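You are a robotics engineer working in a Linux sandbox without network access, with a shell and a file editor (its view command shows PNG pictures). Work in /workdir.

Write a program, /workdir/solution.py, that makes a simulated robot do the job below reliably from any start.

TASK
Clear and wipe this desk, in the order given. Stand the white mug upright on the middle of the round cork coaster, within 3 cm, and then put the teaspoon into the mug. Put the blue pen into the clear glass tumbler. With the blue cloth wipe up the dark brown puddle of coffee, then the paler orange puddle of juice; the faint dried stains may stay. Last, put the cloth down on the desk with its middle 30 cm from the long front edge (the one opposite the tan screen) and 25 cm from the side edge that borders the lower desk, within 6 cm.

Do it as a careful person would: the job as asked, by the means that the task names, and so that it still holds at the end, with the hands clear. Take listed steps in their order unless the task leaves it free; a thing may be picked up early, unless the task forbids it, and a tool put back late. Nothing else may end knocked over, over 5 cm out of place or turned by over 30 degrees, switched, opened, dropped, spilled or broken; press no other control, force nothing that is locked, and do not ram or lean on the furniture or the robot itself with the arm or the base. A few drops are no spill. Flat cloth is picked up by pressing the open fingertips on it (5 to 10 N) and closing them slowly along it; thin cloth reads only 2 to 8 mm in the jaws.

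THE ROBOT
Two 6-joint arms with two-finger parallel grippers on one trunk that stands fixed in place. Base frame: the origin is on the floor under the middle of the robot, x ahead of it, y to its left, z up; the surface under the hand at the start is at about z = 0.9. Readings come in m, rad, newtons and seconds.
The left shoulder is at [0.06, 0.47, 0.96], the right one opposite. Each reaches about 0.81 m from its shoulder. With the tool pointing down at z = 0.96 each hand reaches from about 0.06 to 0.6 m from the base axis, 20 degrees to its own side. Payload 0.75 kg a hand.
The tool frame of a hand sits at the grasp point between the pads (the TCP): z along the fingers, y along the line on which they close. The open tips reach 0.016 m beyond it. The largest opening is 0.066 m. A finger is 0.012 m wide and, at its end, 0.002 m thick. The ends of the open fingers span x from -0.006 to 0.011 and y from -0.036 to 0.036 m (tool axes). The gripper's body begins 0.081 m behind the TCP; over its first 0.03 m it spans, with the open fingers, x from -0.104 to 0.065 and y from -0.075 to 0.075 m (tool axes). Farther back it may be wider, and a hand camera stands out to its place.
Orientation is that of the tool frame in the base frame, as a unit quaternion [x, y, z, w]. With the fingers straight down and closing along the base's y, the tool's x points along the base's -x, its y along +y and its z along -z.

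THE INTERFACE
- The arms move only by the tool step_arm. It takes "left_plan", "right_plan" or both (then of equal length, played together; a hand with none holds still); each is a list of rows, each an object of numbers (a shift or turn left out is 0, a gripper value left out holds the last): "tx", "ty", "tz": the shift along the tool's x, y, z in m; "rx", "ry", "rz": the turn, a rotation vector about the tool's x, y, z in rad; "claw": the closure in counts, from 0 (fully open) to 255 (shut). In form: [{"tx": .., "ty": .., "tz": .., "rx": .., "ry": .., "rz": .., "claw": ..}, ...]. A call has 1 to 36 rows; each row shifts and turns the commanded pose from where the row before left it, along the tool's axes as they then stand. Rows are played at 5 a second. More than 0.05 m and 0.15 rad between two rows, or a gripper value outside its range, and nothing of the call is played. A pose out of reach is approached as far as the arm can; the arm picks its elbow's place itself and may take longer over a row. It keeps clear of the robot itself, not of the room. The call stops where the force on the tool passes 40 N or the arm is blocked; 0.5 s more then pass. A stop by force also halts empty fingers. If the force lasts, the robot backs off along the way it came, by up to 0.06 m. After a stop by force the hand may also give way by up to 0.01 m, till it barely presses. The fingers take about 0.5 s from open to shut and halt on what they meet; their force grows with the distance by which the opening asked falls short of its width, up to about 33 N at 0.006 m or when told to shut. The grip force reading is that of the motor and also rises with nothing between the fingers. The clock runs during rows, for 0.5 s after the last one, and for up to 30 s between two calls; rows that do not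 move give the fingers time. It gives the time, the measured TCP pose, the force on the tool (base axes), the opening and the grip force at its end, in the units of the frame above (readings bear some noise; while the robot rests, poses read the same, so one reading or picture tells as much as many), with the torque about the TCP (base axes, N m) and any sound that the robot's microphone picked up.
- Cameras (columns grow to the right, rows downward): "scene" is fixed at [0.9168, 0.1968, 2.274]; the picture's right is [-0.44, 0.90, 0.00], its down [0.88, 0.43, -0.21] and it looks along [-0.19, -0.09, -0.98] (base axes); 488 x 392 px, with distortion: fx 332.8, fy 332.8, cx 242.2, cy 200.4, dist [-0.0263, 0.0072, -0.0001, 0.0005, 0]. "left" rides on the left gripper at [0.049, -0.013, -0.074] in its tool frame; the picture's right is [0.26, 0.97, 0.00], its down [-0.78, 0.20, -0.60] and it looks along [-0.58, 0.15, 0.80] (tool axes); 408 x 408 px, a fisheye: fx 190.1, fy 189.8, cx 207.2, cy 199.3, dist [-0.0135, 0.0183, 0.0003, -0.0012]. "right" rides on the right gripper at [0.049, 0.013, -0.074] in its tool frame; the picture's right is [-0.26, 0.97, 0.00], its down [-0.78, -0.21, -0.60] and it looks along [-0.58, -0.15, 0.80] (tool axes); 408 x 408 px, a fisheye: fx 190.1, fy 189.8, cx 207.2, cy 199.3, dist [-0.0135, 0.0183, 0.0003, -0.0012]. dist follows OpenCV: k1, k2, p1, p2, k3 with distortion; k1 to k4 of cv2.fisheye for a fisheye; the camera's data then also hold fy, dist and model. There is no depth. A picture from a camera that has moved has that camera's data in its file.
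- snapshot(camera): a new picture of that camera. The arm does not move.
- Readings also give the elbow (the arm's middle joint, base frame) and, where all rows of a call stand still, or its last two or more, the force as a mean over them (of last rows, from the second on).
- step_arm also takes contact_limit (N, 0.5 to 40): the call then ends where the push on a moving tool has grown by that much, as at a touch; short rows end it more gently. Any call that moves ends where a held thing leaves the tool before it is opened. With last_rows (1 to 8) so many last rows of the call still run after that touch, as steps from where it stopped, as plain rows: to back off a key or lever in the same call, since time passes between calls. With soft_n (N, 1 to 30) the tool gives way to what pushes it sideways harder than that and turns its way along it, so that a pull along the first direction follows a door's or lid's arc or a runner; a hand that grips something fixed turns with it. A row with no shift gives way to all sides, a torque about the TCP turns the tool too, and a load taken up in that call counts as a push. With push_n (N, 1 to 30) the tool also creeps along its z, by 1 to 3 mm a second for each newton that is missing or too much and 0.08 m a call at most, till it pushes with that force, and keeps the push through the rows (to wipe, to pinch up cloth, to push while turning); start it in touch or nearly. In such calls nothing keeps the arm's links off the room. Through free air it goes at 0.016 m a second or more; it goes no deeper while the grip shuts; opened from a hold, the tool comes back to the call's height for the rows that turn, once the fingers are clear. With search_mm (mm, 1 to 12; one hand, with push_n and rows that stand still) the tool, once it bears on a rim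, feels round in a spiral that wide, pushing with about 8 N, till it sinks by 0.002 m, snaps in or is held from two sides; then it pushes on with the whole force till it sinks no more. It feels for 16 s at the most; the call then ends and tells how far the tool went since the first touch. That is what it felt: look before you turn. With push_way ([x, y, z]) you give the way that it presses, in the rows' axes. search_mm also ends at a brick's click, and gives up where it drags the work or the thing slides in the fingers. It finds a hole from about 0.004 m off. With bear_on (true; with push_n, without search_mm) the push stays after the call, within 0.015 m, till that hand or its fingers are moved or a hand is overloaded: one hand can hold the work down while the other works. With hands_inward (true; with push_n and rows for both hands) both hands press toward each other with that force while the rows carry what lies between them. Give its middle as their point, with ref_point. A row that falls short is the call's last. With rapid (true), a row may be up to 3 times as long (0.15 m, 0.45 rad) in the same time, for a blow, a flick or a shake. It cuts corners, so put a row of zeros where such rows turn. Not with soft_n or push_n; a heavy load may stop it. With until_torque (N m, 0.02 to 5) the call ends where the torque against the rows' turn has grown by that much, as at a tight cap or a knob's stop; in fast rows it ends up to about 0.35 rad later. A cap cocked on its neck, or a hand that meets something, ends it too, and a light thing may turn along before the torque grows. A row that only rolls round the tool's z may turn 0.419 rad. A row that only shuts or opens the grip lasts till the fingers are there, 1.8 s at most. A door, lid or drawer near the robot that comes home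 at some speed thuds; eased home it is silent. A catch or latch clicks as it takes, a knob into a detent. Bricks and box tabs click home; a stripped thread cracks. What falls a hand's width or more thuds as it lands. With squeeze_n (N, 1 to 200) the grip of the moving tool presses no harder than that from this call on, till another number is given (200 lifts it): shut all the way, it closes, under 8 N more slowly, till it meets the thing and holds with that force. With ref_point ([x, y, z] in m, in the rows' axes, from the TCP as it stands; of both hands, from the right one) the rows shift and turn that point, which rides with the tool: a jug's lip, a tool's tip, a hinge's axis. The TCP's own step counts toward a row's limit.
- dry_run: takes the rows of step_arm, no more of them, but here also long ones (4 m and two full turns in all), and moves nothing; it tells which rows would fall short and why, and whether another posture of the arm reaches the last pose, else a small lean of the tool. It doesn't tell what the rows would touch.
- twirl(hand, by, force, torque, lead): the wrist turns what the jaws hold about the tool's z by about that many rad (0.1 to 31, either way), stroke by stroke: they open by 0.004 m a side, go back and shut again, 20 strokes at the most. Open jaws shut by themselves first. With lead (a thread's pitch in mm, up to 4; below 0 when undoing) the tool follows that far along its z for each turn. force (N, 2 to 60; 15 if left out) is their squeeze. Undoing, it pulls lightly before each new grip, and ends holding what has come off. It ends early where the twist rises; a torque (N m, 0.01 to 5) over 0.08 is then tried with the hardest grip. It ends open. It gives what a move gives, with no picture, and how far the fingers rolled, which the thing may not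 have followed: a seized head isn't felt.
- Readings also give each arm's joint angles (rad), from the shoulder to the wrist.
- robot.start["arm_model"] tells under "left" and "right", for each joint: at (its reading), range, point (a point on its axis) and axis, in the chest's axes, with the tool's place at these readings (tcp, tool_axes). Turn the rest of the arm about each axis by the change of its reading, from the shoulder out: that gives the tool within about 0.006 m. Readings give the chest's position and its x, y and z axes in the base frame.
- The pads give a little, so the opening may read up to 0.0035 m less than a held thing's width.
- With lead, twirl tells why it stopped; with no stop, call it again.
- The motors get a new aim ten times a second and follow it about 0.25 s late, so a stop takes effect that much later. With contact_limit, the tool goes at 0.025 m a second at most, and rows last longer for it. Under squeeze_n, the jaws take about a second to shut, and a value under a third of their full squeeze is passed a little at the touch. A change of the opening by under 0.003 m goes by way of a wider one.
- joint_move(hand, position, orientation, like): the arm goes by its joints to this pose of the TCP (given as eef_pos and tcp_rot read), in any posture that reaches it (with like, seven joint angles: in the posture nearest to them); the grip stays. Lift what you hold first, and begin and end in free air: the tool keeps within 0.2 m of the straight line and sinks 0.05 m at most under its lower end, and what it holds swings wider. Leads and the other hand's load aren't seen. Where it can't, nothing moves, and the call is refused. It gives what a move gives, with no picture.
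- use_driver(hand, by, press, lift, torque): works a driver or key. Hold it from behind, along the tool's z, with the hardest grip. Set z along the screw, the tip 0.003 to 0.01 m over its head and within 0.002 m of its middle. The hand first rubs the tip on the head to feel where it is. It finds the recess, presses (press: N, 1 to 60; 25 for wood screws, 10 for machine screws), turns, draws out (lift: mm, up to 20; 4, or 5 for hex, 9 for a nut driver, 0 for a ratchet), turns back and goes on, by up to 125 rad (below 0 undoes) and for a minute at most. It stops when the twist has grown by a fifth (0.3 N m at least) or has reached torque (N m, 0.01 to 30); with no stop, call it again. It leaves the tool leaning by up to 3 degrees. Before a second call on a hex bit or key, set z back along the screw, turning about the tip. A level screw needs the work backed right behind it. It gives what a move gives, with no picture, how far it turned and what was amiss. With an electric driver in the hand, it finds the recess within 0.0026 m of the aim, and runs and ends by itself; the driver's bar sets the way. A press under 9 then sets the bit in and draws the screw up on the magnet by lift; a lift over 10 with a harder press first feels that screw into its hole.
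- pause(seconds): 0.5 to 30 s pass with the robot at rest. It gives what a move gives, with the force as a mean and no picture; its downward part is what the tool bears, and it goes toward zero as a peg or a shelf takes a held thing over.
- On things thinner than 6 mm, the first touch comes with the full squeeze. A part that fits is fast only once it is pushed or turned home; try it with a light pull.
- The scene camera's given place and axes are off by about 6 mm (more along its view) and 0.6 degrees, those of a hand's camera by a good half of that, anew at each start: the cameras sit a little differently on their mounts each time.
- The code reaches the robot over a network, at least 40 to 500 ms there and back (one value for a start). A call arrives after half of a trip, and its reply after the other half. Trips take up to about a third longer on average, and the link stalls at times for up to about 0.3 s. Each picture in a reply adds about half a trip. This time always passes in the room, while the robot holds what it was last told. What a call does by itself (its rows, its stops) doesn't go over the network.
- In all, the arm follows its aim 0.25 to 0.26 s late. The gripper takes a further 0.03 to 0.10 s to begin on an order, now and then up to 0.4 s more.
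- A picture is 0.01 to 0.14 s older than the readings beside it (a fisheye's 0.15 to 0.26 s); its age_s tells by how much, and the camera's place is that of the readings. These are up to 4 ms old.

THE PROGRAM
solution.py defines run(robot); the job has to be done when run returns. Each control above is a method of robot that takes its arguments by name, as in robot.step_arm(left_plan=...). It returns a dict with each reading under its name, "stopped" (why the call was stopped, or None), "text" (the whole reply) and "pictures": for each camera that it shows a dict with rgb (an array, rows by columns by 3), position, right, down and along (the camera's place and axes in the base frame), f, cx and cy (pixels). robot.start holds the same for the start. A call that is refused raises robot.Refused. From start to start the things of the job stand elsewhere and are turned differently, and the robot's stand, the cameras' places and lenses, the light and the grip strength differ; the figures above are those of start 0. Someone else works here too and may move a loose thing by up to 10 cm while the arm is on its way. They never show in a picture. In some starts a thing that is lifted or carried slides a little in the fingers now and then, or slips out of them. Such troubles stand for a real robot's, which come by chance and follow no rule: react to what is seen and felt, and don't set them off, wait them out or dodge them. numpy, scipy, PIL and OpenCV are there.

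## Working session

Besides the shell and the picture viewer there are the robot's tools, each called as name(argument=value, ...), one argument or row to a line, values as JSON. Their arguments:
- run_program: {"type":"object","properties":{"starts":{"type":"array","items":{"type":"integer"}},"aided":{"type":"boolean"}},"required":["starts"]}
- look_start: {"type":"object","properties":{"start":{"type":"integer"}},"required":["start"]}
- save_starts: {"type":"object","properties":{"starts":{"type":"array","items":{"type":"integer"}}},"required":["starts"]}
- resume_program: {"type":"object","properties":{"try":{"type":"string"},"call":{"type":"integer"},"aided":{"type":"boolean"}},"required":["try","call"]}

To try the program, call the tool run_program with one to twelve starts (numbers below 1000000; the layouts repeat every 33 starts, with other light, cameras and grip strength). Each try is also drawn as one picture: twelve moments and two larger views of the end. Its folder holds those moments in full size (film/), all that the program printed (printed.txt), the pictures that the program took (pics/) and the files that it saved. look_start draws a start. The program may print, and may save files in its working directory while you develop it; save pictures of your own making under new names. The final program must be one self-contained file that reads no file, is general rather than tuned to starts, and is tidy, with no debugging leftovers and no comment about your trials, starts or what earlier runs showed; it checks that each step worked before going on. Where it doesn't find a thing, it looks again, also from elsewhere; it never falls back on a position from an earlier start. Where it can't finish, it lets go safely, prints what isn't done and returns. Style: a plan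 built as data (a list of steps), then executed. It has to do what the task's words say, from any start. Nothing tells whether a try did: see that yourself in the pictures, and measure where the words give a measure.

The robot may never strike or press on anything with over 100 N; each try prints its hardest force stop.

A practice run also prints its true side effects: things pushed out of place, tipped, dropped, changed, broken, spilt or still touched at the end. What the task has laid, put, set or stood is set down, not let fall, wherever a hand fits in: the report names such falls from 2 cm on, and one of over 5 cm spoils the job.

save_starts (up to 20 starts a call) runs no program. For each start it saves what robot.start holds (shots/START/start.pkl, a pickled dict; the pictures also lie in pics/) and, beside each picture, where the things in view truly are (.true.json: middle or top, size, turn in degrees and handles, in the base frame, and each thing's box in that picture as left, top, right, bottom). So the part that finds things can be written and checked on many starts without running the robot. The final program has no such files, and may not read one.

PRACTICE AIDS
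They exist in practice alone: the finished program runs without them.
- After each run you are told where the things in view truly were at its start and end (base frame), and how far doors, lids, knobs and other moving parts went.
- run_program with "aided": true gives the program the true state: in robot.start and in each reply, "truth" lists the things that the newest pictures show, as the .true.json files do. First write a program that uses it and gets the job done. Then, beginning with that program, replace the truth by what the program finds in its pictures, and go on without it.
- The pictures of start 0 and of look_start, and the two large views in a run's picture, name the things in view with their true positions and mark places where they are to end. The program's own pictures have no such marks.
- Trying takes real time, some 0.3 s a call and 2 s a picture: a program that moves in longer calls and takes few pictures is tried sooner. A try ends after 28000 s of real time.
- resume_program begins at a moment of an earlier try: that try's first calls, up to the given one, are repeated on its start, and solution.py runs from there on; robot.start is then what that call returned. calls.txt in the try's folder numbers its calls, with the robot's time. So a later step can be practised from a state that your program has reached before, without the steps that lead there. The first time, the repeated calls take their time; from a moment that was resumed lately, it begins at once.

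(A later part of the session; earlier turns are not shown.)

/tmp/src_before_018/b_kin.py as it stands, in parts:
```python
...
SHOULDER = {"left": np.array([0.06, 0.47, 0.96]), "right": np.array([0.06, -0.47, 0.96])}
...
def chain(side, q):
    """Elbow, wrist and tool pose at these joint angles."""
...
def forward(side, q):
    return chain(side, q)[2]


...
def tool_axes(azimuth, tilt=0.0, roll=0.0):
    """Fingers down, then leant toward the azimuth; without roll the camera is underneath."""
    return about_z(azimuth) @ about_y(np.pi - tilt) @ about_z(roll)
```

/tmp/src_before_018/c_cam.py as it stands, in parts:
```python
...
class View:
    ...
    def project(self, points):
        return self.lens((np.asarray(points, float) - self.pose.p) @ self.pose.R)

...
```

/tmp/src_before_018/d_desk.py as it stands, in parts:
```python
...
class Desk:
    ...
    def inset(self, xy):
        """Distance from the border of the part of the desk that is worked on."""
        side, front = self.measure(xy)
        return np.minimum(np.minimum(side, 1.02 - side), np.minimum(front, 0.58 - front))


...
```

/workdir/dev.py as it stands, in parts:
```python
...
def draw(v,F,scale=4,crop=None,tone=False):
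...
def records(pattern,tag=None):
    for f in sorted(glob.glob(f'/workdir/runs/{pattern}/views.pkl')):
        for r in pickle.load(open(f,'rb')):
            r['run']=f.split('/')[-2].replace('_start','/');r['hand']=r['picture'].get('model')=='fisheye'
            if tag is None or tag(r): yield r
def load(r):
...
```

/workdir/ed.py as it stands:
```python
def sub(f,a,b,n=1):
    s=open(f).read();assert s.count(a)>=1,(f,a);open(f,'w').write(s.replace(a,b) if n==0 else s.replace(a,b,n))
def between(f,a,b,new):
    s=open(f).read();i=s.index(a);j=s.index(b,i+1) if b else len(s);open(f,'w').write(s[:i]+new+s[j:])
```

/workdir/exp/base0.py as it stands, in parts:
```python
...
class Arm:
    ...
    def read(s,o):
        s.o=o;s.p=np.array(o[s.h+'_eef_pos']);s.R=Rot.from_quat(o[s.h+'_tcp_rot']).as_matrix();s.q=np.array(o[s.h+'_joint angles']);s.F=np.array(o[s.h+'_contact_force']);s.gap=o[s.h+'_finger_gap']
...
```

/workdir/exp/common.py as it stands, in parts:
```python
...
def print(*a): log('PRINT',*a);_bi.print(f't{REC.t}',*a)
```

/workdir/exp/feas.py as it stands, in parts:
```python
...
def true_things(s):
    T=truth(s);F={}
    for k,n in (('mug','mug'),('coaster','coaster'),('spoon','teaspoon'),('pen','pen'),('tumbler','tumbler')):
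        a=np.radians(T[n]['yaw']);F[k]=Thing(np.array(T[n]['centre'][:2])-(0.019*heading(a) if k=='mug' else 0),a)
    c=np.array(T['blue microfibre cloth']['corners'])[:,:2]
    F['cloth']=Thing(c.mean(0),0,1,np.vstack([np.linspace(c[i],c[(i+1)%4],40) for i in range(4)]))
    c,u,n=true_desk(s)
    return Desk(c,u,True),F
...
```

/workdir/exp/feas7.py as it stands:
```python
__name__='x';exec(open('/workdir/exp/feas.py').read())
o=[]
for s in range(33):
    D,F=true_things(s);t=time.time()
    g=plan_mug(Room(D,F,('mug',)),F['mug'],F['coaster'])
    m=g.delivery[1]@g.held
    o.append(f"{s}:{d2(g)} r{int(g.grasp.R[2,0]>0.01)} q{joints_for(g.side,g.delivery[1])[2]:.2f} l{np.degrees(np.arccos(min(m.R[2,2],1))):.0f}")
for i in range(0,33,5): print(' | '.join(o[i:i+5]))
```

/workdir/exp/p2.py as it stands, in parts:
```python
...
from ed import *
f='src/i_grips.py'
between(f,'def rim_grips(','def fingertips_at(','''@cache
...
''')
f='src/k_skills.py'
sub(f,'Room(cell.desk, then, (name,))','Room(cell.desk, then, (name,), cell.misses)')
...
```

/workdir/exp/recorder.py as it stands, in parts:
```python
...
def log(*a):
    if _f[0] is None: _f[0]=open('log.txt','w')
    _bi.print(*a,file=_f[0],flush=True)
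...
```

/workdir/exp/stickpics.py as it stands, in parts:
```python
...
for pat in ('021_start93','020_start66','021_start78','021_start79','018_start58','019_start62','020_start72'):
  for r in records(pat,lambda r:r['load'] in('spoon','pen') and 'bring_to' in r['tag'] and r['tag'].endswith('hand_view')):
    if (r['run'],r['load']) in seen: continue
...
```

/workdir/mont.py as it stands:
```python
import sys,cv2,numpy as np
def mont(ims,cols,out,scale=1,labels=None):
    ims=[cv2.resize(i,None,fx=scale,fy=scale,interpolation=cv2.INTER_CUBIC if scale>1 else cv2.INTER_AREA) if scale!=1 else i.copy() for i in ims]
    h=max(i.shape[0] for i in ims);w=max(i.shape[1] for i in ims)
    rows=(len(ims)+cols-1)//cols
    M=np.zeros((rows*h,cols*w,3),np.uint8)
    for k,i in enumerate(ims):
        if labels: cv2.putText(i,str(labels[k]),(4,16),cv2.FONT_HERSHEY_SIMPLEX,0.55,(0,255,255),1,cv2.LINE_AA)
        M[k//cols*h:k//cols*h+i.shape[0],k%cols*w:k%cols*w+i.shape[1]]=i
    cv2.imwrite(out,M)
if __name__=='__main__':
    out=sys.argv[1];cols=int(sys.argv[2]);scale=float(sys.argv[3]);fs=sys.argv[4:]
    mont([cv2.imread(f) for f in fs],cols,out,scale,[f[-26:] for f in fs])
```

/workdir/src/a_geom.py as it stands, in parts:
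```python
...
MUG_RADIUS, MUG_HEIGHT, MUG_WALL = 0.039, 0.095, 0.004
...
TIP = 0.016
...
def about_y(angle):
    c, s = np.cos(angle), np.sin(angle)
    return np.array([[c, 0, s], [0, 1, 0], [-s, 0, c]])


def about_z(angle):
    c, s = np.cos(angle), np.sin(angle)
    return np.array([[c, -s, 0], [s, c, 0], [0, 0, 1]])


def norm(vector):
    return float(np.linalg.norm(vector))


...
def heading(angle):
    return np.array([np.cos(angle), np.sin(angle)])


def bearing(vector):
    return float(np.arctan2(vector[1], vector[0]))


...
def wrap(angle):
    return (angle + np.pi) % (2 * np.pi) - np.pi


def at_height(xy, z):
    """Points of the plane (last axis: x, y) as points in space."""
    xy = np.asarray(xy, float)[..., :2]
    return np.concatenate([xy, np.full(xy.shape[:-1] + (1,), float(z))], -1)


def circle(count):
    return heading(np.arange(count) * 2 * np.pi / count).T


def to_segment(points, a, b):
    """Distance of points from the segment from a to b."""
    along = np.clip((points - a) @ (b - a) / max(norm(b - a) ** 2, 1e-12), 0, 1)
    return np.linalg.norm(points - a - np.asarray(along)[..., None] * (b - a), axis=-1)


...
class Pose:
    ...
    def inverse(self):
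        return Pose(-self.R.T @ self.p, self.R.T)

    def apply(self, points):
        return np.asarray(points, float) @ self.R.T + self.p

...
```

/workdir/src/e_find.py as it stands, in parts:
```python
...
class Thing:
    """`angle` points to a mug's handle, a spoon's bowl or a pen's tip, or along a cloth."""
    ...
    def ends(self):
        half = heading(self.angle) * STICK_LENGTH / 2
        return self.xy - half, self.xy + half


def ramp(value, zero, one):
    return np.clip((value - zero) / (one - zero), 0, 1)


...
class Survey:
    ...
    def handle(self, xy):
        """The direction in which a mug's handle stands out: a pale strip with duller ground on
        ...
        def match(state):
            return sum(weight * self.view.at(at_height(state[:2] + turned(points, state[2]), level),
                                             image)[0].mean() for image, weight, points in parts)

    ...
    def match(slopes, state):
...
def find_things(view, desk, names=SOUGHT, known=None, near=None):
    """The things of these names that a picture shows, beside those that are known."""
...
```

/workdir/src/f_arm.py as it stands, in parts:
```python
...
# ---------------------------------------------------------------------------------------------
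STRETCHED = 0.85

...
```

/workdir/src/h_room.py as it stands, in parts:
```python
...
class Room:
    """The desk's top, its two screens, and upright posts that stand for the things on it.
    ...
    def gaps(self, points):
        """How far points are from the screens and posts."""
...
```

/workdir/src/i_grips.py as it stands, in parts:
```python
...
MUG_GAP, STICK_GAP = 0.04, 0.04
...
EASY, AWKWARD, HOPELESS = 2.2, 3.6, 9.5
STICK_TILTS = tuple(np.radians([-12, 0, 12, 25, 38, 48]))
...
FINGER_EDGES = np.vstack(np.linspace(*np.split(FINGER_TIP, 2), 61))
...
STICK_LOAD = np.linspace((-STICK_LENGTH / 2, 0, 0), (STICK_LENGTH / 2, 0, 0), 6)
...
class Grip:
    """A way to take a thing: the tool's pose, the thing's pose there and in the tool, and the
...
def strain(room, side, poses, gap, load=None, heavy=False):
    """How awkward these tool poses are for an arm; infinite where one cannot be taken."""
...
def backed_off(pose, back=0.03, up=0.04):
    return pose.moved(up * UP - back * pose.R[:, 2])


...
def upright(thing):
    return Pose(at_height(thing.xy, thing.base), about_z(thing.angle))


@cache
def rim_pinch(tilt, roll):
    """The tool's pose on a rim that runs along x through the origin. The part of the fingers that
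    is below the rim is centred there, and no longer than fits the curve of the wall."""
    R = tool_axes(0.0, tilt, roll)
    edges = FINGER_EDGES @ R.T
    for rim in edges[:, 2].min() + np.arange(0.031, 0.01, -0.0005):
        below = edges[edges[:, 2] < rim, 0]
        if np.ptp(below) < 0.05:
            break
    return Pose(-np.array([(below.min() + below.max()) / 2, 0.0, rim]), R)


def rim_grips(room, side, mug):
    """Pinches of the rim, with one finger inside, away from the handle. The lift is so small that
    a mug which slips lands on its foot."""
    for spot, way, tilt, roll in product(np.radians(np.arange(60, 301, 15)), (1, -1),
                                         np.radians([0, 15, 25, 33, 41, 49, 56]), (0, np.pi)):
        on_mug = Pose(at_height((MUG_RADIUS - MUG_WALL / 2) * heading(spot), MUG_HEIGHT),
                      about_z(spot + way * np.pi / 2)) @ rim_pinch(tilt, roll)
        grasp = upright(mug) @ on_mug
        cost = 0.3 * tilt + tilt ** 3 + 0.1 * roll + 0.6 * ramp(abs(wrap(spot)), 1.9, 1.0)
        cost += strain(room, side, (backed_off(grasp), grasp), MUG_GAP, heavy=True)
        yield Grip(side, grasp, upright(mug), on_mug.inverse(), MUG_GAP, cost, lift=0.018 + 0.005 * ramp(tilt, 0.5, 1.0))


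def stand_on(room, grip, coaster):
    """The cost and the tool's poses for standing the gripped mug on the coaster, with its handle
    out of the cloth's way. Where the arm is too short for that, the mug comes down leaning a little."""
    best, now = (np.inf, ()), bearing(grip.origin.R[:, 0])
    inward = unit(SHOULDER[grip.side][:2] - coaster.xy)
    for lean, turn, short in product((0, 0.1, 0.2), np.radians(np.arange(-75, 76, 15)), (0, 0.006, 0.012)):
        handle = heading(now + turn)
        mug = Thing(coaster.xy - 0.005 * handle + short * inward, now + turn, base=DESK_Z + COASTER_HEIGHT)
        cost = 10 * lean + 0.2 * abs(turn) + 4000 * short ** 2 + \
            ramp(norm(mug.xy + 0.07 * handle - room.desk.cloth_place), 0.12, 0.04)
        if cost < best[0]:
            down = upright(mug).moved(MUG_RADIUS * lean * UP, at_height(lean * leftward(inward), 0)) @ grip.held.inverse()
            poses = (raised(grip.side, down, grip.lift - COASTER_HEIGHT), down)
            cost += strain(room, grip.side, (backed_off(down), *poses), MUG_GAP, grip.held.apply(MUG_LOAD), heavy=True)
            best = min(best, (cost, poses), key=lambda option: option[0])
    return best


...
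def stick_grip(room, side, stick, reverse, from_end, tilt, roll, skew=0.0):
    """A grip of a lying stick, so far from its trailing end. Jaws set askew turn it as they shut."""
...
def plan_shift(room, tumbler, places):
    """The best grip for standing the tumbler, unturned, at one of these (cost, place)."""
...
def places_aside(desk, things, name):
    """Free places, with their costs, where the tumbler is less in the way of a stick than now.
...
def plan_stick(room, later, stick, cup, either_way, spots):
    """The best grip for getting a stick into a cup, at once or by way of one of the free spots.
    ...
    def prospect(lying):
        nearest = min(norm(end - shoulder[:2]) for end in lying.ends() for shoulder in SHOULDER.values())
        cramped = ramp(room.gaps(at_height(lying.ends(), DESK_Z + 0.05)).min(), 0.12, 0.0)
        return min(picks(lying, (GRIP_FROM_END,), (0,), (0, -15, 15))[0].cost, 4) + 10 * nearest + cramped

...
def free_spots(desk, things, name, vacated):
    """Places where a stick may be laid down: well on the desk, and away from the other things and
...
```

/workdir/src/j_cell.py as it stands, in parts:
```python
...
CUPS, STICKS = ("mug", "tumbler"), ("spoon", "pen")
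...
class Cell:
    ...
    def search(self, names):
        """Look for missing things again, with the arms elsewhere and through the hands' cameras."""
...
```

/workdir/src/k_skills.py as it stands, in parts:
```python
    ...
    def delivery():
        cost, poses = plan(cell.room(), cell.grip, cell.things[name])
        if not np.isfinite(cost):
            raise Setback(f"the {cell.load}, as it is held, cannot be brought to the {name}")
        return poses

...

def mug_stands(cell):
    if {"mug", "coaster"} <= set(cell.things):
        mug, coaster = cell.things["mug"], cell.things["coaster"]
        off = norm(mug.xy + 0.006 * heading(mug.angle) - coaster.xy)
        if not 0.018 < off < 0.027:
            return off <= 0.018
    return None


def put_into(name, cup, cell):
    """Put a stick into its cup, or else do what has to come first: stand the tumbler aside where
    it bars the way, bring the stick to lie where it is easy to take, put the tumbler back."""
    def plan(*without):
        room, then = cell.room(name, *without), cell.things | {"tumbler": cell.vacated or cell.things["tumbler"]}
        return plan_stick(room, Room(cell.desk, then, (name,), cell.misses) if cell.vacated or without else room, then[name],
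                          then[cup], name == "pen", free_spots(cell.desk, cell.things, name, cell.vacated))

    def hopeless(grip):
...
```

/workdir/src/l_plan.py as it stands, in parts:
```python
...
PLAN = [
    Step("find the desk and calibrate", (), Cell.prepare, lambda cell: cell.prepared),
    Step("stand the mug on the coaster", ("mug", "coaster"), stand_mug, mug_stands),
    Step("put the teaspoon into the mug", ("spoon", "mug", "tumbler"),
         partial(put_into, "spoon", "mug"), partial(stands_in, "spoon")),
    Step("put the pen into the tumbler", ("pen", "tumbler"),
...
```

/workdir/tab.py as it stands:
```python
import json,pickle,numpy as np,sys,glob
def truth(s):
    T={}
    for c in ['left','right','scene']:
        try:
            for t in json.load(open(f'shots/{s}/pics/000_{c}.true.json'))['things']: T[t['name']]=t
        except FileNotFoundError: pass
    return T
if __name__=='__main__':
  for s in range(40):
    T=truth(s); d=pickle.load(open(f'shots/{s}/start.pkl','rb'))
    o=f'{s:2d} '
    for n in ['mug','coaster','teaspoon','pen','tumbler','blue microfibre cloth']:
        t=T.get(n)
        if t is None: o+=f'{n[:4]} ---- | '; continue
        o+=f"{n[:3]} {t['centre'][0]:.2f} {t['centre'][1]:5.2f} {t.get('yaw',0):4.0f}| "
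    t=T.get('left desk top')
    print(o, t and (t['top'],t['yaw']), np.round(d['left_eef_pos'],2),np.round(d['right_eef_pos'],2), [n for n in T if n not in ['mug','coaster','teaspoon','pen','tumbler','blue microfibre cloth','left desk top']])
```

View /tmp/a.png

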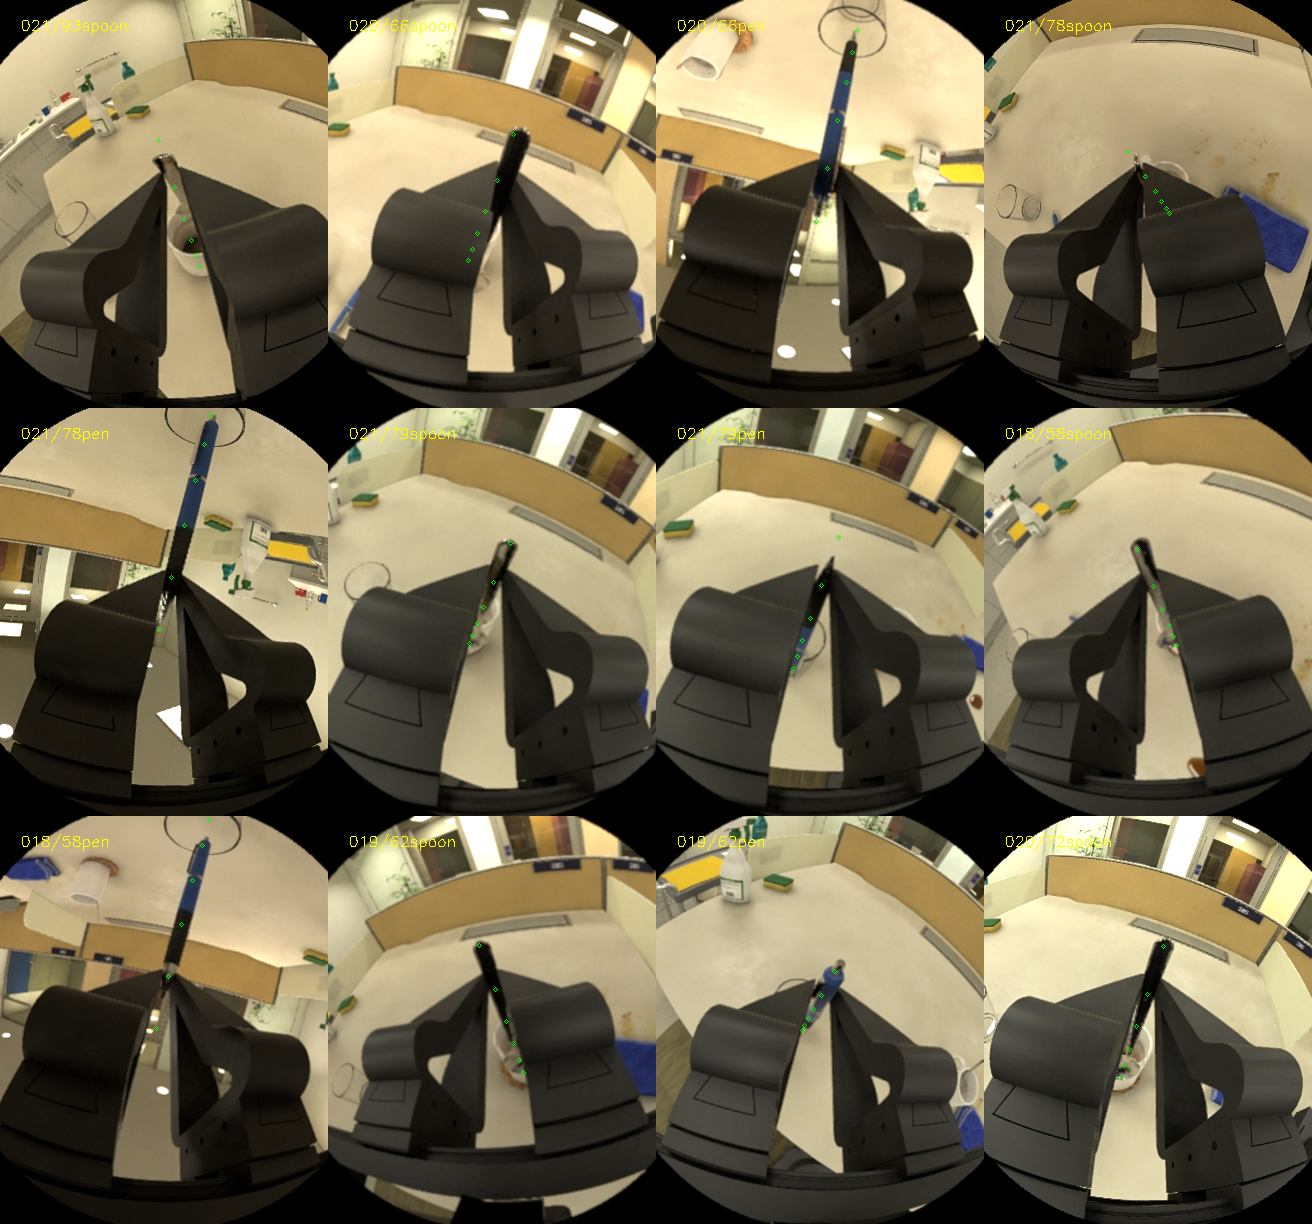

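```bash
cd /workdir && cp -r src /tmp/src_021 && cat > /tmp/p1.py <<'E'
from ed import *
between('src/i_grips.py','@cache\ndef rim_pinch','def stand_on','''@cache
def rim_pinch(tilt, roll):
    """The tool's pose on a rim that runs along x through the origin, and the length of rim between
    the fingers. That is centred there, and no longer than fits the curve of the wall."""
    R = tool_axes(0.0, tilt, roll)
    edges = FINGER_EDGES @ R.T
    for rim in edges[:, 2].min() + np.arange(0.031, 0.01, -0.0005):
        below = edges[edges[:, 2] < rim, 0]
        if np.ptp(below) < 0.05:
            break
    return Pose(-np.array([(below.min() + below.max()) / 2, 0.0, rim]), R), np.ptp(below)


def rim_grips(room, side, cup):
    """Pinches of the rim, with one finger inside, away from the handle. Between slanted fingers a
    cup rolls forward and its foot swings out. The lift is so small that a cup which slips lands on its foot."""
    for spot, way, tilt, roll in product(np.radians(np.arange(60, 301, 15)), (1, -1),
                                         np.radians([0, 15, 25, 33, 41, 49, 56]), (0, np.pi)):
        rim = Pose(at_height((MUG_RADIUS - MUG_WALL / 2) * heading(spot), MUG_HEIGHT), about_z(spot + way * np.pi / 2))
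        pinch, length = rim_pinch(tilt, roll)
        settled = Pose(np.zeros(3), about_y(-0.14 * ramp(tilt, 0.4, 0.8)) @ about_z(-way * 0.18 * length / MUG_RADIUS))
        grasp = upright(cup) @ rim @ pinch
        cost = 0.3 * tilt + tilt ** 3 + 0.1 * roll + 0.6 * ramp(abs(wrap(spot)), 1.9, 1.0)
        cost += strain(room, side, (backed_off(grasp), grasp), RIM_GAP, heavy=True)
        yield Grip(side, grasp, upright(cup), pinch.inverse() @ settled @ rim.inverse(), RIM_GAP, cost,
                   lift=0.018 + 0.005 * ramp(tilt, 0.5, 1.0))


''')
import re
for f in ('src/i_grips.py','src/k_skills.py'):
    s=open(f).read().replace('MUG_GAP','RIM_GAP');open(f,'w').write(s)
sub('src/i_grips.py','RIM_GAP, STICK_GAP = 0.04, 0.04','RIM_GAP, STICK_GAP = 0.052, 0.04')
sub('src/i_grips.py','coaster.xy - 0.005 * handle','coaster.xy - 0.007 * handle')
sub('src/i_grips.py','product((0, 0.1, 0.2), np','product((0, 0.1, 0.2, 0.28), np')
sub('src/f_arm.py','STRETCHED = 0.85','STRETCHED = 1.0')
between('src/k_skills.py','def mug_stands','def put_into','''def mug_stands(cell):
    """Both the mug's axis and its middle, handle included, have to be near the coaster's middle."""
    if {"mug", "coaster"} <= set(cell.things):
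        axis = cell.things["mug"].xy - cell.things["coaster"].xy
        off = max(norm(axis), norm(axis + 0.019 * heading(cell.things["mug"].angle)) - 0.004)
        if not 0.023 < off < 0.03:
            return off <= 0.023
    return None


''')
E
python /tmp/p1.py; cat ed.py; cat exp/feas.py; python exp/feas7.py
```

```text
def sub(f,a,b,n=1):
    s=open(f).read();assert s.count(a)>=1,(f,a);open(f,'w').write(s.replace(a,b) if n==0 else s.replace(a,b,n))
def between(f,a,b,new):
    s=open(f).read();i=s.index(a);j=s.index(b,i+1) if b else len(s);open(f,'w').write(s[:i]+new+s[j:])
exec(open('/workdir/dev.py').read())
def true_things(s):
    T=truth(s);F={}
    for k,n in (('mug','mug'),('coaster','coaster'),('spoon','teaspoon'),('pen','pen'),('tumbler','tumbler')):
        a=np.radians(T[n]['yaw']);F[k]=Thing(np.array(T[n]['centre'][:2])-(0.019*heading(a) if k=='mug' else 0),a)
    c=np.array(T['blue microfibre cloth']['corners'])[:,:2]
    F['cloth']=Thing(c.mean(0),0,1,np.vstack([np.linspace(c[i],c[(i+1)%4],40) for i in range(4)]))
    c,u,n=true_desk(s)
    return Desk(c,u,True),F
def desc(g):
    if g is None: return 'NONE'
    z=g.grasp.R[:,2];q=joints_for(g.side,g.grasp);q2=joints_for(g.side,g.delivery[-1])
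    return f"{g.side[0]} c{g.cost:.1f} t{np.degrees(np.arccos(-z[2])):.0f}"

def d2(g):
    z=g.grasp.R[:,2];return f"{g.side[0]} c{g.cost:.1f} t{np.degrees(np.arccos(-z[2])):.0f}"
if __name__=='__main__':
  for s in map(int,sys.argv[1:]) if sys.argv[1:] else range(33):
    D,F=true_things(s);t=time.time();o=f'{s:2d}'
    F['mug']=Thing(F['coaster'].xy,F['mug'].angle-0.2)
    for k,cup in (('spoon','mug'),('pen','tumbler')):
        room=Room(D,F,(k,));o+=f' | {k}'
        for _ in range(5):
            t=time.time()
            g,direct=plan_stick(room,F[k],F[cup],k=='pen',free_spots(D,F,k))
            if direct=='insert': o+=f' {desc(g)}';break
            if direct=='nudge':
                o+=f' NUDGE {d2(g)} {g.info} {time.time()-t:.0f}s ->';F[k]=g.lying;continue
            L=g.delivery[-1]@g.held;sk=np.degrees(wrap(bearing((g.grasp@g.held).R[:,0])-F[k].angle));F[k]=Thing(L.p[:2],bearing(L.R[:,0]))
            o+=f' RELAY {d2(g)} skew {sk:.0f} {time.time()-t:.0f}s ->'
        F[cup].filled=True;F.pop(k)
    print(o,flush=True)
0:r c1.3 t49 r0 q1.01 l0 | 1:r c0.3 t25 r0 q1.15 l0 | 2:r c3.2 t56 r0 q0.81 l6 | 3:r c0.3 t25 r0 q1.22 l0 | 4:r c0.4 t33 r0 q1.06 l0
5:r c2.9 t56 r0 q0.86 l6 | 6:r c0.6 t33 r0 q1.02 l0 | 7:r c0.1 t15 r0 q1.17 l0 | 8:r c0.3 t25 r0 q1.25 l0 | 9:l c0.0 t0 r0 q1.56 l0
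10:r c1.8 t56 r0 q0.93 l0 | 11:r c0.2 t25 r0 q1.27 l0 | 12:r c0.4 t15 r0 q1.25 l0 | 13:r c2.2 t56 r0 q0.84 l0 | 14:r c1.4 t49 r0 q0.95 l0
15:r c0.3 t25 r0 q1.07 l0 | 16:r c1.6 t49 r0 q0.95 l0 | 17:r c0.3 t25 r0 q1.15 l0 | 18:r c0.8 t33 r0 q1.11 l0 | 19:r c0.3 t25 r0 q1.11 l0
20:r c2.6 t56 r1 q0.85 l0 | 21:r c2.8 t56 r0 q0.90 l6 | 22:r c0.4 t33 r0 q1.05 l0 | 23:r c0.3 t25 r0 q1.32 l0 | 24:r c0.2 t15 r0 q1.15 l0
25:r c1.4 t49 r0 q0.94 l0 | 26:r c0.1 t15 r0 q1.21 l0 | 27:r c1.7 t56 r0 q0.94 l0 | 28:r c0.4 t15 r0 q1.26 l0 | 29:r c0.3 t15 r0 q1.23 l0
30:r c0.4 t33 r0 q1.09 l0 | 31:r c0.3 t25 r0 q1.09 l0 | 32:r c0.1 t0 r0 q1.22 l0
```

```bash
cd /workdir && cat > exp/chain.py <<'E'
__name__='x';exec(open('/workdir/exp/feas.py').read())
def case(i):
    rng=np.random.default_rng(i);s=i%33;D,F=true_things(s)
    F['mug']=Thing(F['coaster'].xy+0.007,F['mug'].angle,base=0.906)
    name,cup=(('spoon','mug'),('pen','tumbler'))[int(rng.random()<0.45)]
    if name=='pen': F.pop('spoon');F['mug'].filled=True
    moved=rng.random()<0.3
    while True:
        if moved: T=Thing(F[name].xy+rng.uniform(0.04,0.1)*heading(rng.uniform(0,7)),F[name].angle+rng.normal()*0.2)
        else: T=Thing(F[name].xy+rng.random()*(F[cup].xy-F[name].xy)+rng.normal(size=2)*0.04,rng.uniform(0,7))
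        if D.inset(np.array(T.ends())).min()>0.0 and Room(D,F,(name,)).gaps(at_height(np.linspace(*T.ends(),15),0.905)).min()>(0.02 if moved else 0.004) - 0.02*(name=='pen')*0: break
    F[name]=T;return D,F,name,cup,moved
def chain_of(D,F,name,cup):
    F=dict(F);vac=None;o=[];worst=0
    for _ in range(9):
        def plan(*without):
            room,then=Room(D,F,(name,*without)),F|{'tumbler':vac or F['tumbler']}
            return plan_stick(room,Room(D,then,(name,)) if vac or without else room,then[name],then[cup],name=='pen',free_spots(D,F,name,vac))
        hop=lambda g:g is None or g.cost>HOPELESS
        g=plan()
        if not vac and hop(g) and not hop(plan('tumbler')) and (pl:=places_aside(D,F,name)):
            g=plan_shift(Room(D,F,('tumbler',)),F['tumbler'],pl)
            if g is None: return False,o+['noshift']
            vac=F['tumbler'];F['tumbler']=Thing((g.delivery[1]@g.held).p[:2]);o.append('aside');continue
        if vac and (g is None or g.purpose=='insert'): F['tumbler'],vac=vac,None;o.append('back');continue
        if g is None: return False,o+['none']
        o.append(f'{g.purpose[0]}{g.cost:.1f}')
        if g.purpose=='insert': return True,o
        if g.purpose=='relay': L=g.delivery[-1]@g.held;F[name]=Thing(L.p[:2],bearing(L.R[:,0])+np.pi*(g.origin.R[:2,0]@heading(F[name].angle)<0))
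        else: F[name]=g.lying
    return False,o
_pn=plan_nudge
def plan_nudge(room,stick,prospect,*a):
    L={}
    def pr(l): L[len(L)]=l;return prospect(l)
    g=_pn(room,stick,pr,*a)
    if g is not None:
        sh=(g.delivery[-1].p-g.grasp.p)[:2]
        g.lying=g.lying if hasattr(g,'lying') else min(L.values(),key=lambda l:abs(prospect(l)-min(map(prospect,[l])))+LY(l,g))
    return g
def LY(l,g):
    tip=g.delivery[-1].apply((0.004,0,TIP))[:2];return to_segment(tip,*l.ends())
if len(sys.argv)>1:
  for i in (range(int(sys.argv[1]),int(sys.argv[2])) if len(sys.argv)==3 else map(int,sys.argv[2].split(','))):
    D,F,name,cup,moved=case(i);t=time.time();ok,o=chain_of(D,F,name,cup)
    near=min(norm(e-s[:2]) for e in F[name].ends() for s in SHOULDER.values())
    print(i,i%33,name,'moved' if moved else 'slip','OK' if ok else 'FAIL',' '.join(o),f'| near {near:.2f} cupgap {min(to_segment(F[c].xy,*F[name].ends()) for c in CUPS)-0.039:.3f} {time.time()-t:.0f}s',flush=True)
E
sed -i 's/def plan_nudge(room,stick,prospect,\*a):/def plan_nudge_unused(room,stick,prospect,*a):/' exp/chain.py
sed -i 's/^__name__=.x.;exec(open(.\/workdir\/exp\/feas.py.).read())/__name__="x";exec(open("\/workdir\/exp\/feas.py").read())\nimport re as _re\n_s=open("\/workdir\/src\/i_grips.py").read();_s=_s[_s.index("def plan_nudge"):_s.index("def free_spots")]\nexec(_re.sub(r"(\\n +)(strokes.append\\(.*)",r"\\1\\2\\1strokes[-1].lying=lying",_s))/' exp/chain.py
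head -5 exp/chain.py; (OMP_NUM_THREADS=1 timeout 550 python exp/chain.py 0 60 > /tmp/ch0.txt 2>&1 &) ; OMP_NUM_THREADS=1 timeout 550 python exp/chain.py 60 120 > /tmp/ch1.txt 2>&1; sleep 5; cat /tmp/ch0.txt /tmp/ch1.txt | grep -c OK; grep -h -E "FAIL|Error| n[0-9]|aside" /tmp/ch0.txt /tmp/ch1.txt
```

```text
__name__="x";exec(open("/workdir/exp/feas.py").read())
import re as _re
_s=open("/workdir/src/i_grips.py").read();_s=_s[_s.index("def plan_nudge"):_s.index("def free_spots")]
exec(_re.sub(r"(\n +)(strokes.append\(.*)",r"\1\2\1strokes[-1].lying=lying",_s))
def case(i):
99
4 4 spoon slip OK n11.9 r4.1 i0.5 | near 0.58 cupgap 0.004 21s
17 17 spoon moved OK n11.3 n10.8 r2.1 i0.5 | near 0.63 cupgap 0.021 14s
24 24 pen slip OK aside r2.0 back i0.8 | near 0.54 cupgap 0.011 16s
25 25 pen moved OK n7.1 i0.9 | near 0.68 cupgap 0.028 3s
33 0 pen slip OK aside r1.1 back i0.8 | near 0.60 cupgap 0.018 9s
34 1 pen slip OK aside r1.9 back i0.9 | near 0.61 cupgap 0.015 11s
35 2 pen slip OK aside r1.9 back i0.8 | near 0.64 cupgap 0.013 7s
36 3 pen slip OK n9.2 i1.8 | near 0.65 cupgap 0.005 5s
61 28 pen slip FAIL none | near 0.79 cupgap 0.056 7s
65 32 pen slip OK aside n6.6 r1.8 back i1.0 | near 0.68 cupgap 0.061 15s
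77 11 spoon slip FAIL n11.2 none | near 0.63 cupgap 0.032 32s
86 20 spoon moved OK n7.5 r1.8 i0.8 | near 0.56 cupgap 0.065 12s
91 25 pen slip OK n7.1 i0.8 | near 0.70 cupgap 0.059 3s
112 13 pen slip OK aside r2.3 back i1.1 | near 0.69 cupgap 0.012 6s
```

```bash
cd /workdir && cat > exp/t93.py <<'E'
sys_argv=__import__('sys').argv;sys_argv[1:]=[]
exec(open('/workdir/exp/chain.py').read())
R=[r for r in records('021_start93',lambda r:not r['hand'] and r['tag'].endswith('survey/scene_view'))]
ims=[]
for r in R[-6:-4]:
    v,D,_=load(r);F=find_things(v,D);print(r['call'],{k:(t.xy.round(3),round(np.degrees(t.angle))) for k,t in F.items()})
    ims.append(draw(v,F,6,(at_height(F['mug'].xy,0.92),55)))
    room=Room(D,F,('spoon',))
    P=sorted((stick_grip(room,side,F['spoon'],rev,fe,t,roll,np.radians(sk)).cost,side,rev,fe,round(np.degrees(t)),roll,sk) for side,rev,fe,t,roll,sk in product(SHOULDER,(0,1),(0.01,0.018,0.04,0.07),(*STICK_TILTS[1:],np.radians(43),np.radians(52)),(0,np.pi),(0,-12,12,-24,24,-36,36,-48,48)))
    print(P[:6])
    print(chain_of(D,F,'spoon','mug'))
D,F,name,cup,_=case(77);print({k:(t.xy.round(3),round(np.degrees(t.angle))) for k,t in F.items()})
cv2.imwrite('/tmp/a.png',np.hstack(ims))
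E
python exp/t93.py; sed -n '/def tool_axes/,/^$/p' src/b_kin.py
```

```text
151 {'cloth': (array([ 0.38 , -0.322]), 35), 'mug': (array([ 0.589, -0.036]), 10), 'coaster': (array([ 0.603, -0.047]), 0), 'coffee': (array([ 0.316, -0.182]), 43), 'juice': (array([ 0.19 , -0.239]), 76), 'pen': (array([0.528, 0.07 ]), -77), 'tumbler': (array([0.629, 0.194]), 0), 'spoon': (array([0.614, 0.028]), 14)}
[(np.float64(5.142856504004269), 'left', 0, 0.01, 38, 0, -48), (np.float64(5.175056487221115), 'left', 0, 0.01, 43, 0, -48), (np.float64(5.256178127594182), 'left', 0, 0.01, 38, 3.141592653589793, -48), (np.float64(5.321520964220618), 'left', 0, 0.01, 48, 0, -48), (np.float64(inf), 'left', 0, 0.01, 0, 0, -48), (np.float64(inf), 'left', 0, 0.01, 0, 0, -36)]
(False, ['none'])
152 {'cloth': (array([ 0.38 , -0.322]), 35), 'mug': (array([ 0.589, -0.036]), 10), 'coaster': (array([ 0.603, -0.047]), 0), 'coffee': (array([ 0.316, -0.182]), 43), 'juice': (array([ 0.19 , -0.239]), 75), 'pen': (array([0.528, 0.07 ]), -77), 'tumbler': (array([0.629, 0.194]), 0), 'spoon': (array([0.611, 0.026]), 12)}
[(np.float64(4.788967397405977), 'left', 0, 0.01, 38, 0, -48), (np.float64(4.843344563055179), 'left', 0, 0.01, 43, 0, -48), (np.float64(4.892993330925682), 'left', 0, 0.01, 38, 3.141592653589793, -48), (np.float64(5.2061363619074426), 'left', 0, 0.01, 48, 0, -48), (np.float64(inf), 'left', 0, 0.01, 0, 0, -48), (np.float64(inf), 'left', 0, 0.01, 0, 0, -36)]
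(False, ['none'])
{'mug': (array([ 0.505, -0.112]), -45), 'coaster': (array([ 0.498, -0.119]), -152), 'spoon': (array([ 0.565, -0.068]), 144), 'pen': (array([0.547, 0.092]), 132), 'tumbler': (array([0.669, 0.082]), -161), 'cloth': (array([ 0.377, -0.32 ]), 0)}
def tool_axes(azimuth, tilt=0.0, roll=0.0):
    """Fingers down, then leant toward the azimuth; without roll the camera is underneath."""
    return about_z(azimuth) @ about_y(np.pi - tilt) @ about_z(roll)
```

View /tmp/a.png

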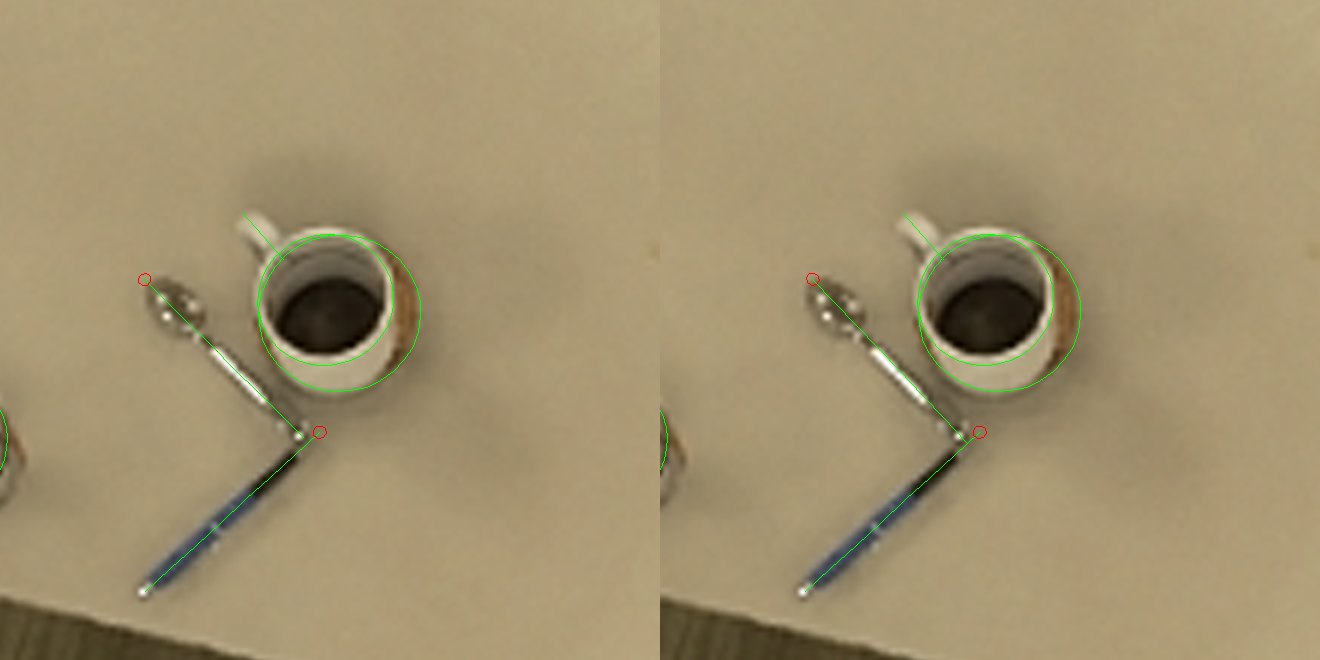

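```bash
cd /workdir && cat > exp/droop.py <<'E'
exec(open('/workdir/dev.py').read())
rows=[]
for f in sorted(glob.glob('/workdir/runs/01[6-9]*/log.txt')+glob.glob('/workdir/runs/02*/log.txt')):
    import re
    L=open(f).read().split('\n');cur=None
    for i,l in enumerate(L):
        m=re.match(r'PLAN(NED)? spoon (\w+) \w+ cost \S+ tilt (\d+)',l)
        if m: cur=[f.split('/')[-2],m[2],int(m[3]),None,None,[]];rows.append(cur)
        elif l.startswith('PLAN'): cur=None
        m=re.search(r"held spoon off \[(.*?)\] .*'yaw': (\S+), 'tilt': (\d+)",l)
        if m and cur:
            off=np.array(m[1].split(),float);cur[5].append(int(m[3]))
            if cur[3] is None: cur[3]=round(off[:2]@heading(np.radians(float(m[2]))));cur[4]=round(float(L[i-1].split('gap')[-1])*1e3,1)
for r in sorted((r for r in rows if r[3] is not None),key=lambda r:(r[1],r[3])): print(r[0][:3]+'/'+r[0][9:],r[1][0],r[2],'along',r[3],'gap',r[4],r[5][:3],end=' | ')
E
python exp/droop.py
```

```text
016/48 i 38 along -47 gap 1.7 [91, 98, 97] | 020/66 i 12 along -13 gap 3.8 [15, 93, 93] | 020/69 i 12 along -11 gap 1.6 [87, 98, 99] | 020/66 i 12 along -10 gap 8.0 [37] | 018/56 i 12 along -6 gap 7.7 [1, 99, 100] | 019/65 i 12 along -5 gap 7.8 [18] | 020/72 i 12 along -5 gap 7.6 [0, 91, 91] | 021/86 i 12 along -5 gap 1.4 [86, 97, 97] | 016/34 i 0 along -4 gap 7.0 [20] | 019/59 i 12 along -4 gap 7.7 [16, 91, 92] | 018/34 i 12 along -3 gap 7.1 [18, 91, 91] | 019/62 i 12 along -3 gap 7.4 [1, 90, 90] | 019/63 i 12 along -3 gap 8.4 [7, 94, 94] | 021/68 i 12 along -3 gap 7.7 [3, 89, 89] | 016/45 i 38 along -2 gap 7.8 [4, 90, 90] | 016/51 i 38 along -2 gap 7.5 [2, 92, 92] | 018/50 i 12 along -2 gap 7.9 [18, 90, 91] | 018/51 i 38 along -2 gap 7.4 [3, 91, 91] | 020/66 i 12 along -2 gap 5.8 [176, 78, 78] | 021/79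 i 25 along -2 gap 8.1 [1, 100, 100] | 018/45 i 38 along -1 gap 7.8 [14, 100, 100] | 018/53 i 12 along -1 gap 8.2 [1, 90, 90] | 019/44 i 12 along -1 gap 8.3 [2, 90, 90] | 019/60 i 12 along -1 gap 8.0 [2, 91, 91] | 020/76 i 25 along -1 gap 8.2 [3, 100, 99] | 021/71 i 25 along -1 gap 7.2 [20, 91, 99] | 018/52 i 12 along 0 gap 7.6 [13, 90, 91] | 018/58 i 25 along 0 gap 6.9 [12, 91, 91] | 019/34 i 25 along 0 gap 7.4 [14, 101, 100] | 020/106 i 25 along 0 gap 7.0 [14, 91, 90] | 020/74 i 12 along 0 gap 1.2 [87, 100, 98] | 021/82 i 25 along 0 gap 8.1 [1, 89, 89] | 018/55 i 12 along 1 gap 8.2 [4, 99, 100] | 019/54 i 25 along 1 gap 7.9 [1, 90, 90] | 020/70 i 25 along 1 gap 7.6 [18, 91, 91] | 021/78 i 38 along 1 gap 1.9 [87, 93, 95] | 021/87 i 25 along 1 gap 7.0 [14, 90, 89] | 021/93 i 12 along 1 gap 8.0 [5, 119, 120] | 019/64 i 25 along 2 gap 7.9 [4, 89, 89] | 019/65 i 25 along 2 gap 7.9 [11, 98, 99] | 020/77 i 12 along 2 gap 1.9 [92, 94, 94] | 016/55 i 12 along 3 gap 8.3 [5, 100, 100] | 016/73 i 38 along 3 gap 7.2 [5, 91, 91] | 018/47 i 38 along 3 gap 1.8 [91, 94, 94] | 018/64 i 25 along 3 gap 8.1 [2, 89, 90] | 021/109 i 12 along 3 gap 8.2 [3, 90, 90] | 021/80 i 25 along 3 gap 7.3 [18, 91, 99] | 016/49 i 12 along 4 gap 8.0 [3, 90, 90] | 018/44 i 25 along 4 gap 8.0 [3, 91, 91] | 019/55 i 12 along 4 gap 8.2 [2, 102, 103] | 021/100 i 12 along 4 gap 1.6 [86, 94, 94] | 020/67 i 25 along 5 gap 8.4 [2, 101, 100] | 021/91 i 25 along 5 gap 7.8 [0, 90, 89] | 019/40 i 38 along 6 gap 7.7 [12, 93, 94] | 020/75 i 12 along 6 gap 8.1 [0, 90, 90] | 019/61 i 25 along 8 gap 8.3 [1, 91, 91] | 016/44 r 25 along -24 gap 0.0 [5] | 016/44 r 25 along -8 gap 4.4 [5, 4, 4] | 016/50 r 38 along -7 gap 4.4 [9, 9, 9] | 019/65 r 25 along -7 gap 6.7 [4, 4, 4] | 021/68 r 25 along -7 gap 4.8 [1, 1, 1] | 016/44 r 25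 along -6 gap 4.2 [6, 6, 7] | 016/52 r 38 along -6 gap 4.6 [5, 5, 5] | 016/52 r 25 along -6 gap 4.6 [4, 4, 5] | 018/50 r 38 along -6 gap 4.6 [16, 16, 16] | 016/50 r 25 along -5 gap 4.8 [7, 7, 6] | 016/51 r 25 along -5 gap 7.9 [8, 8, 7] | 018/51 r 25 along -5 gap 8.5 [1, 1, 1] | 020/70 r 38 along -5 gap 5.0 [18, 17, 18] | 021/100 r 25 along -5 gap 4.2 [18, 18, 18] | 018/34 r 38 along -4 gap 1.9 [92, 92, 92] | 019/34 r 25 along -4 gap 4.4 [13, 13, 13] | 016/52 r 25 along -3 gap 4.8 [7, 7, 7] | 016/58 r 25 along -3 gap 4.8 [3, 2, 3] | 018/44 r 25 along -3 gap 4.8 [5, 5, 5] | 020/69 r 38 along -3 gap 5.1 [14, 14, 14] | 020/77 r 38 along -3 gap 1.7 [92, 92, 91] | 016/44 r 25 along -2 gap 1.7 [92, 92, 92] | 016/58 r 25 along -2 gap 4.8 [8, 8, 8] | 018/52 r 25 along -1 gap 4.6 [10, 10, 10] | 018/53 r 25 along -1 gap 8.6 [1, 0, 0] | 016/52 r 25 along 0 gap 4.5 [3, 4, 3] | 021/71 r 38 along 0 gap 4.3 [17, 24, 24] | 016/50 r 25 along 1 gap 4.8 [16, 17, 17] | 016/58 r 25 along 1 gap 4.9 [8, 9, 9] | 019/62 r 25 along 1 gap 4.2 [6, 6, 5] | 020/74 r 25 along 1 gap 5.2 [3, 4, 4] | 016/52 r 25 along 2 gap 5.1 [4, 4, 4] | 016/58 r 25 along 2 gap 5.3 [1, 0, 0] | 019/44 r 25 along 2 gap 4.9 [2, 3, 2] | 019/60 r 25 along 2 gap 4.6 [6, 5, 6] | 021/87 r 25 along 2 gap 6.3 [22, 22, 22] | 016/44 r 25 along 4 gap 5.1 [4, 4, 4] | 021/80 r 38 along 4 gap 1.8 [92, 92, 92] | 021/93 r 25 along 4 gap 4.7 [14, 14, 14] | 018/47 r 38 along 5 gap 1.6 [92, 91, 91] | 019/54 r 12 along 6 gap 6.8 [0, 0, 0] | 018/58 r 25 along 7 gap 5.2 [2, 1, 2] | 021/91 r 25 along 8 gap 5.1 [1, 1, 1] | 019/61 r 25 along 12 gap 8.2 [0, 1, 0] | 019/59 r 12 along 18 gap 5.3 [15, 18, 18] | 016/58 r 25 along 20 gap 6.1 [1, 1, 1] | 
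```

```bash
cd /workdir && cat > exp/stickscene.py <<'E'
exec(open('/workdir/dev.py').read())
ims=[];seen=set()
for pat in ('021_*','020_*','019_*'):
  for r in records(pat,lambda r:r['load'] in('spoon','pen') and 'bring_to' in r['tag'] and r['tag'].endswith('scene_view')):
    if (r['run'],r['load']) in seen: continue
    seen.add((r['run'],r['load']))
    side,hp,hR,gp,gR=r['grip'];tool=forward(side,r['arms'][side][0]);e=tool@Pose(hp,hR)
    v,D,F=load(r);s=5;c=v.project(e.p).round().astype(int);R=26
    im=cv2.resize(np.clip(v.rgb[c[1]-R:c[1]+R,c[0]-R:c[0]+R,::-1]*1.3,0,255).astype(np.uint8),None,fx=s,fy=s,interpolation=cv2.INTER_CUBIC)
    for u in v.project(e.apply(STICK_LOAD[[0,-1]])): cv2.circle(im,tuple(((u-c+R+0.5)*s).round().astype(int)),3,(0,255,0),1)
    cv2.putText(im,r['run']+r['load'],(5,15),0,0.5,(0,255,255))
    ims.append((r['load']=='pen',r['run'][4:] not in('93','66'),len(ims),im))
print(len(ims),sum(i[0] for i in ims))
ims=[i[3] for i in sorted(ims,key=lambda i:i[:3])];ims=ims[:15]+ims[-5:]
cv2.imwrite('/tmp/a.png',np.vstack([np.hstack(ims[i:i+5]) for i in range(0,20,5)]))
E
python exp/stickscene.py
```

```text
54 23
```

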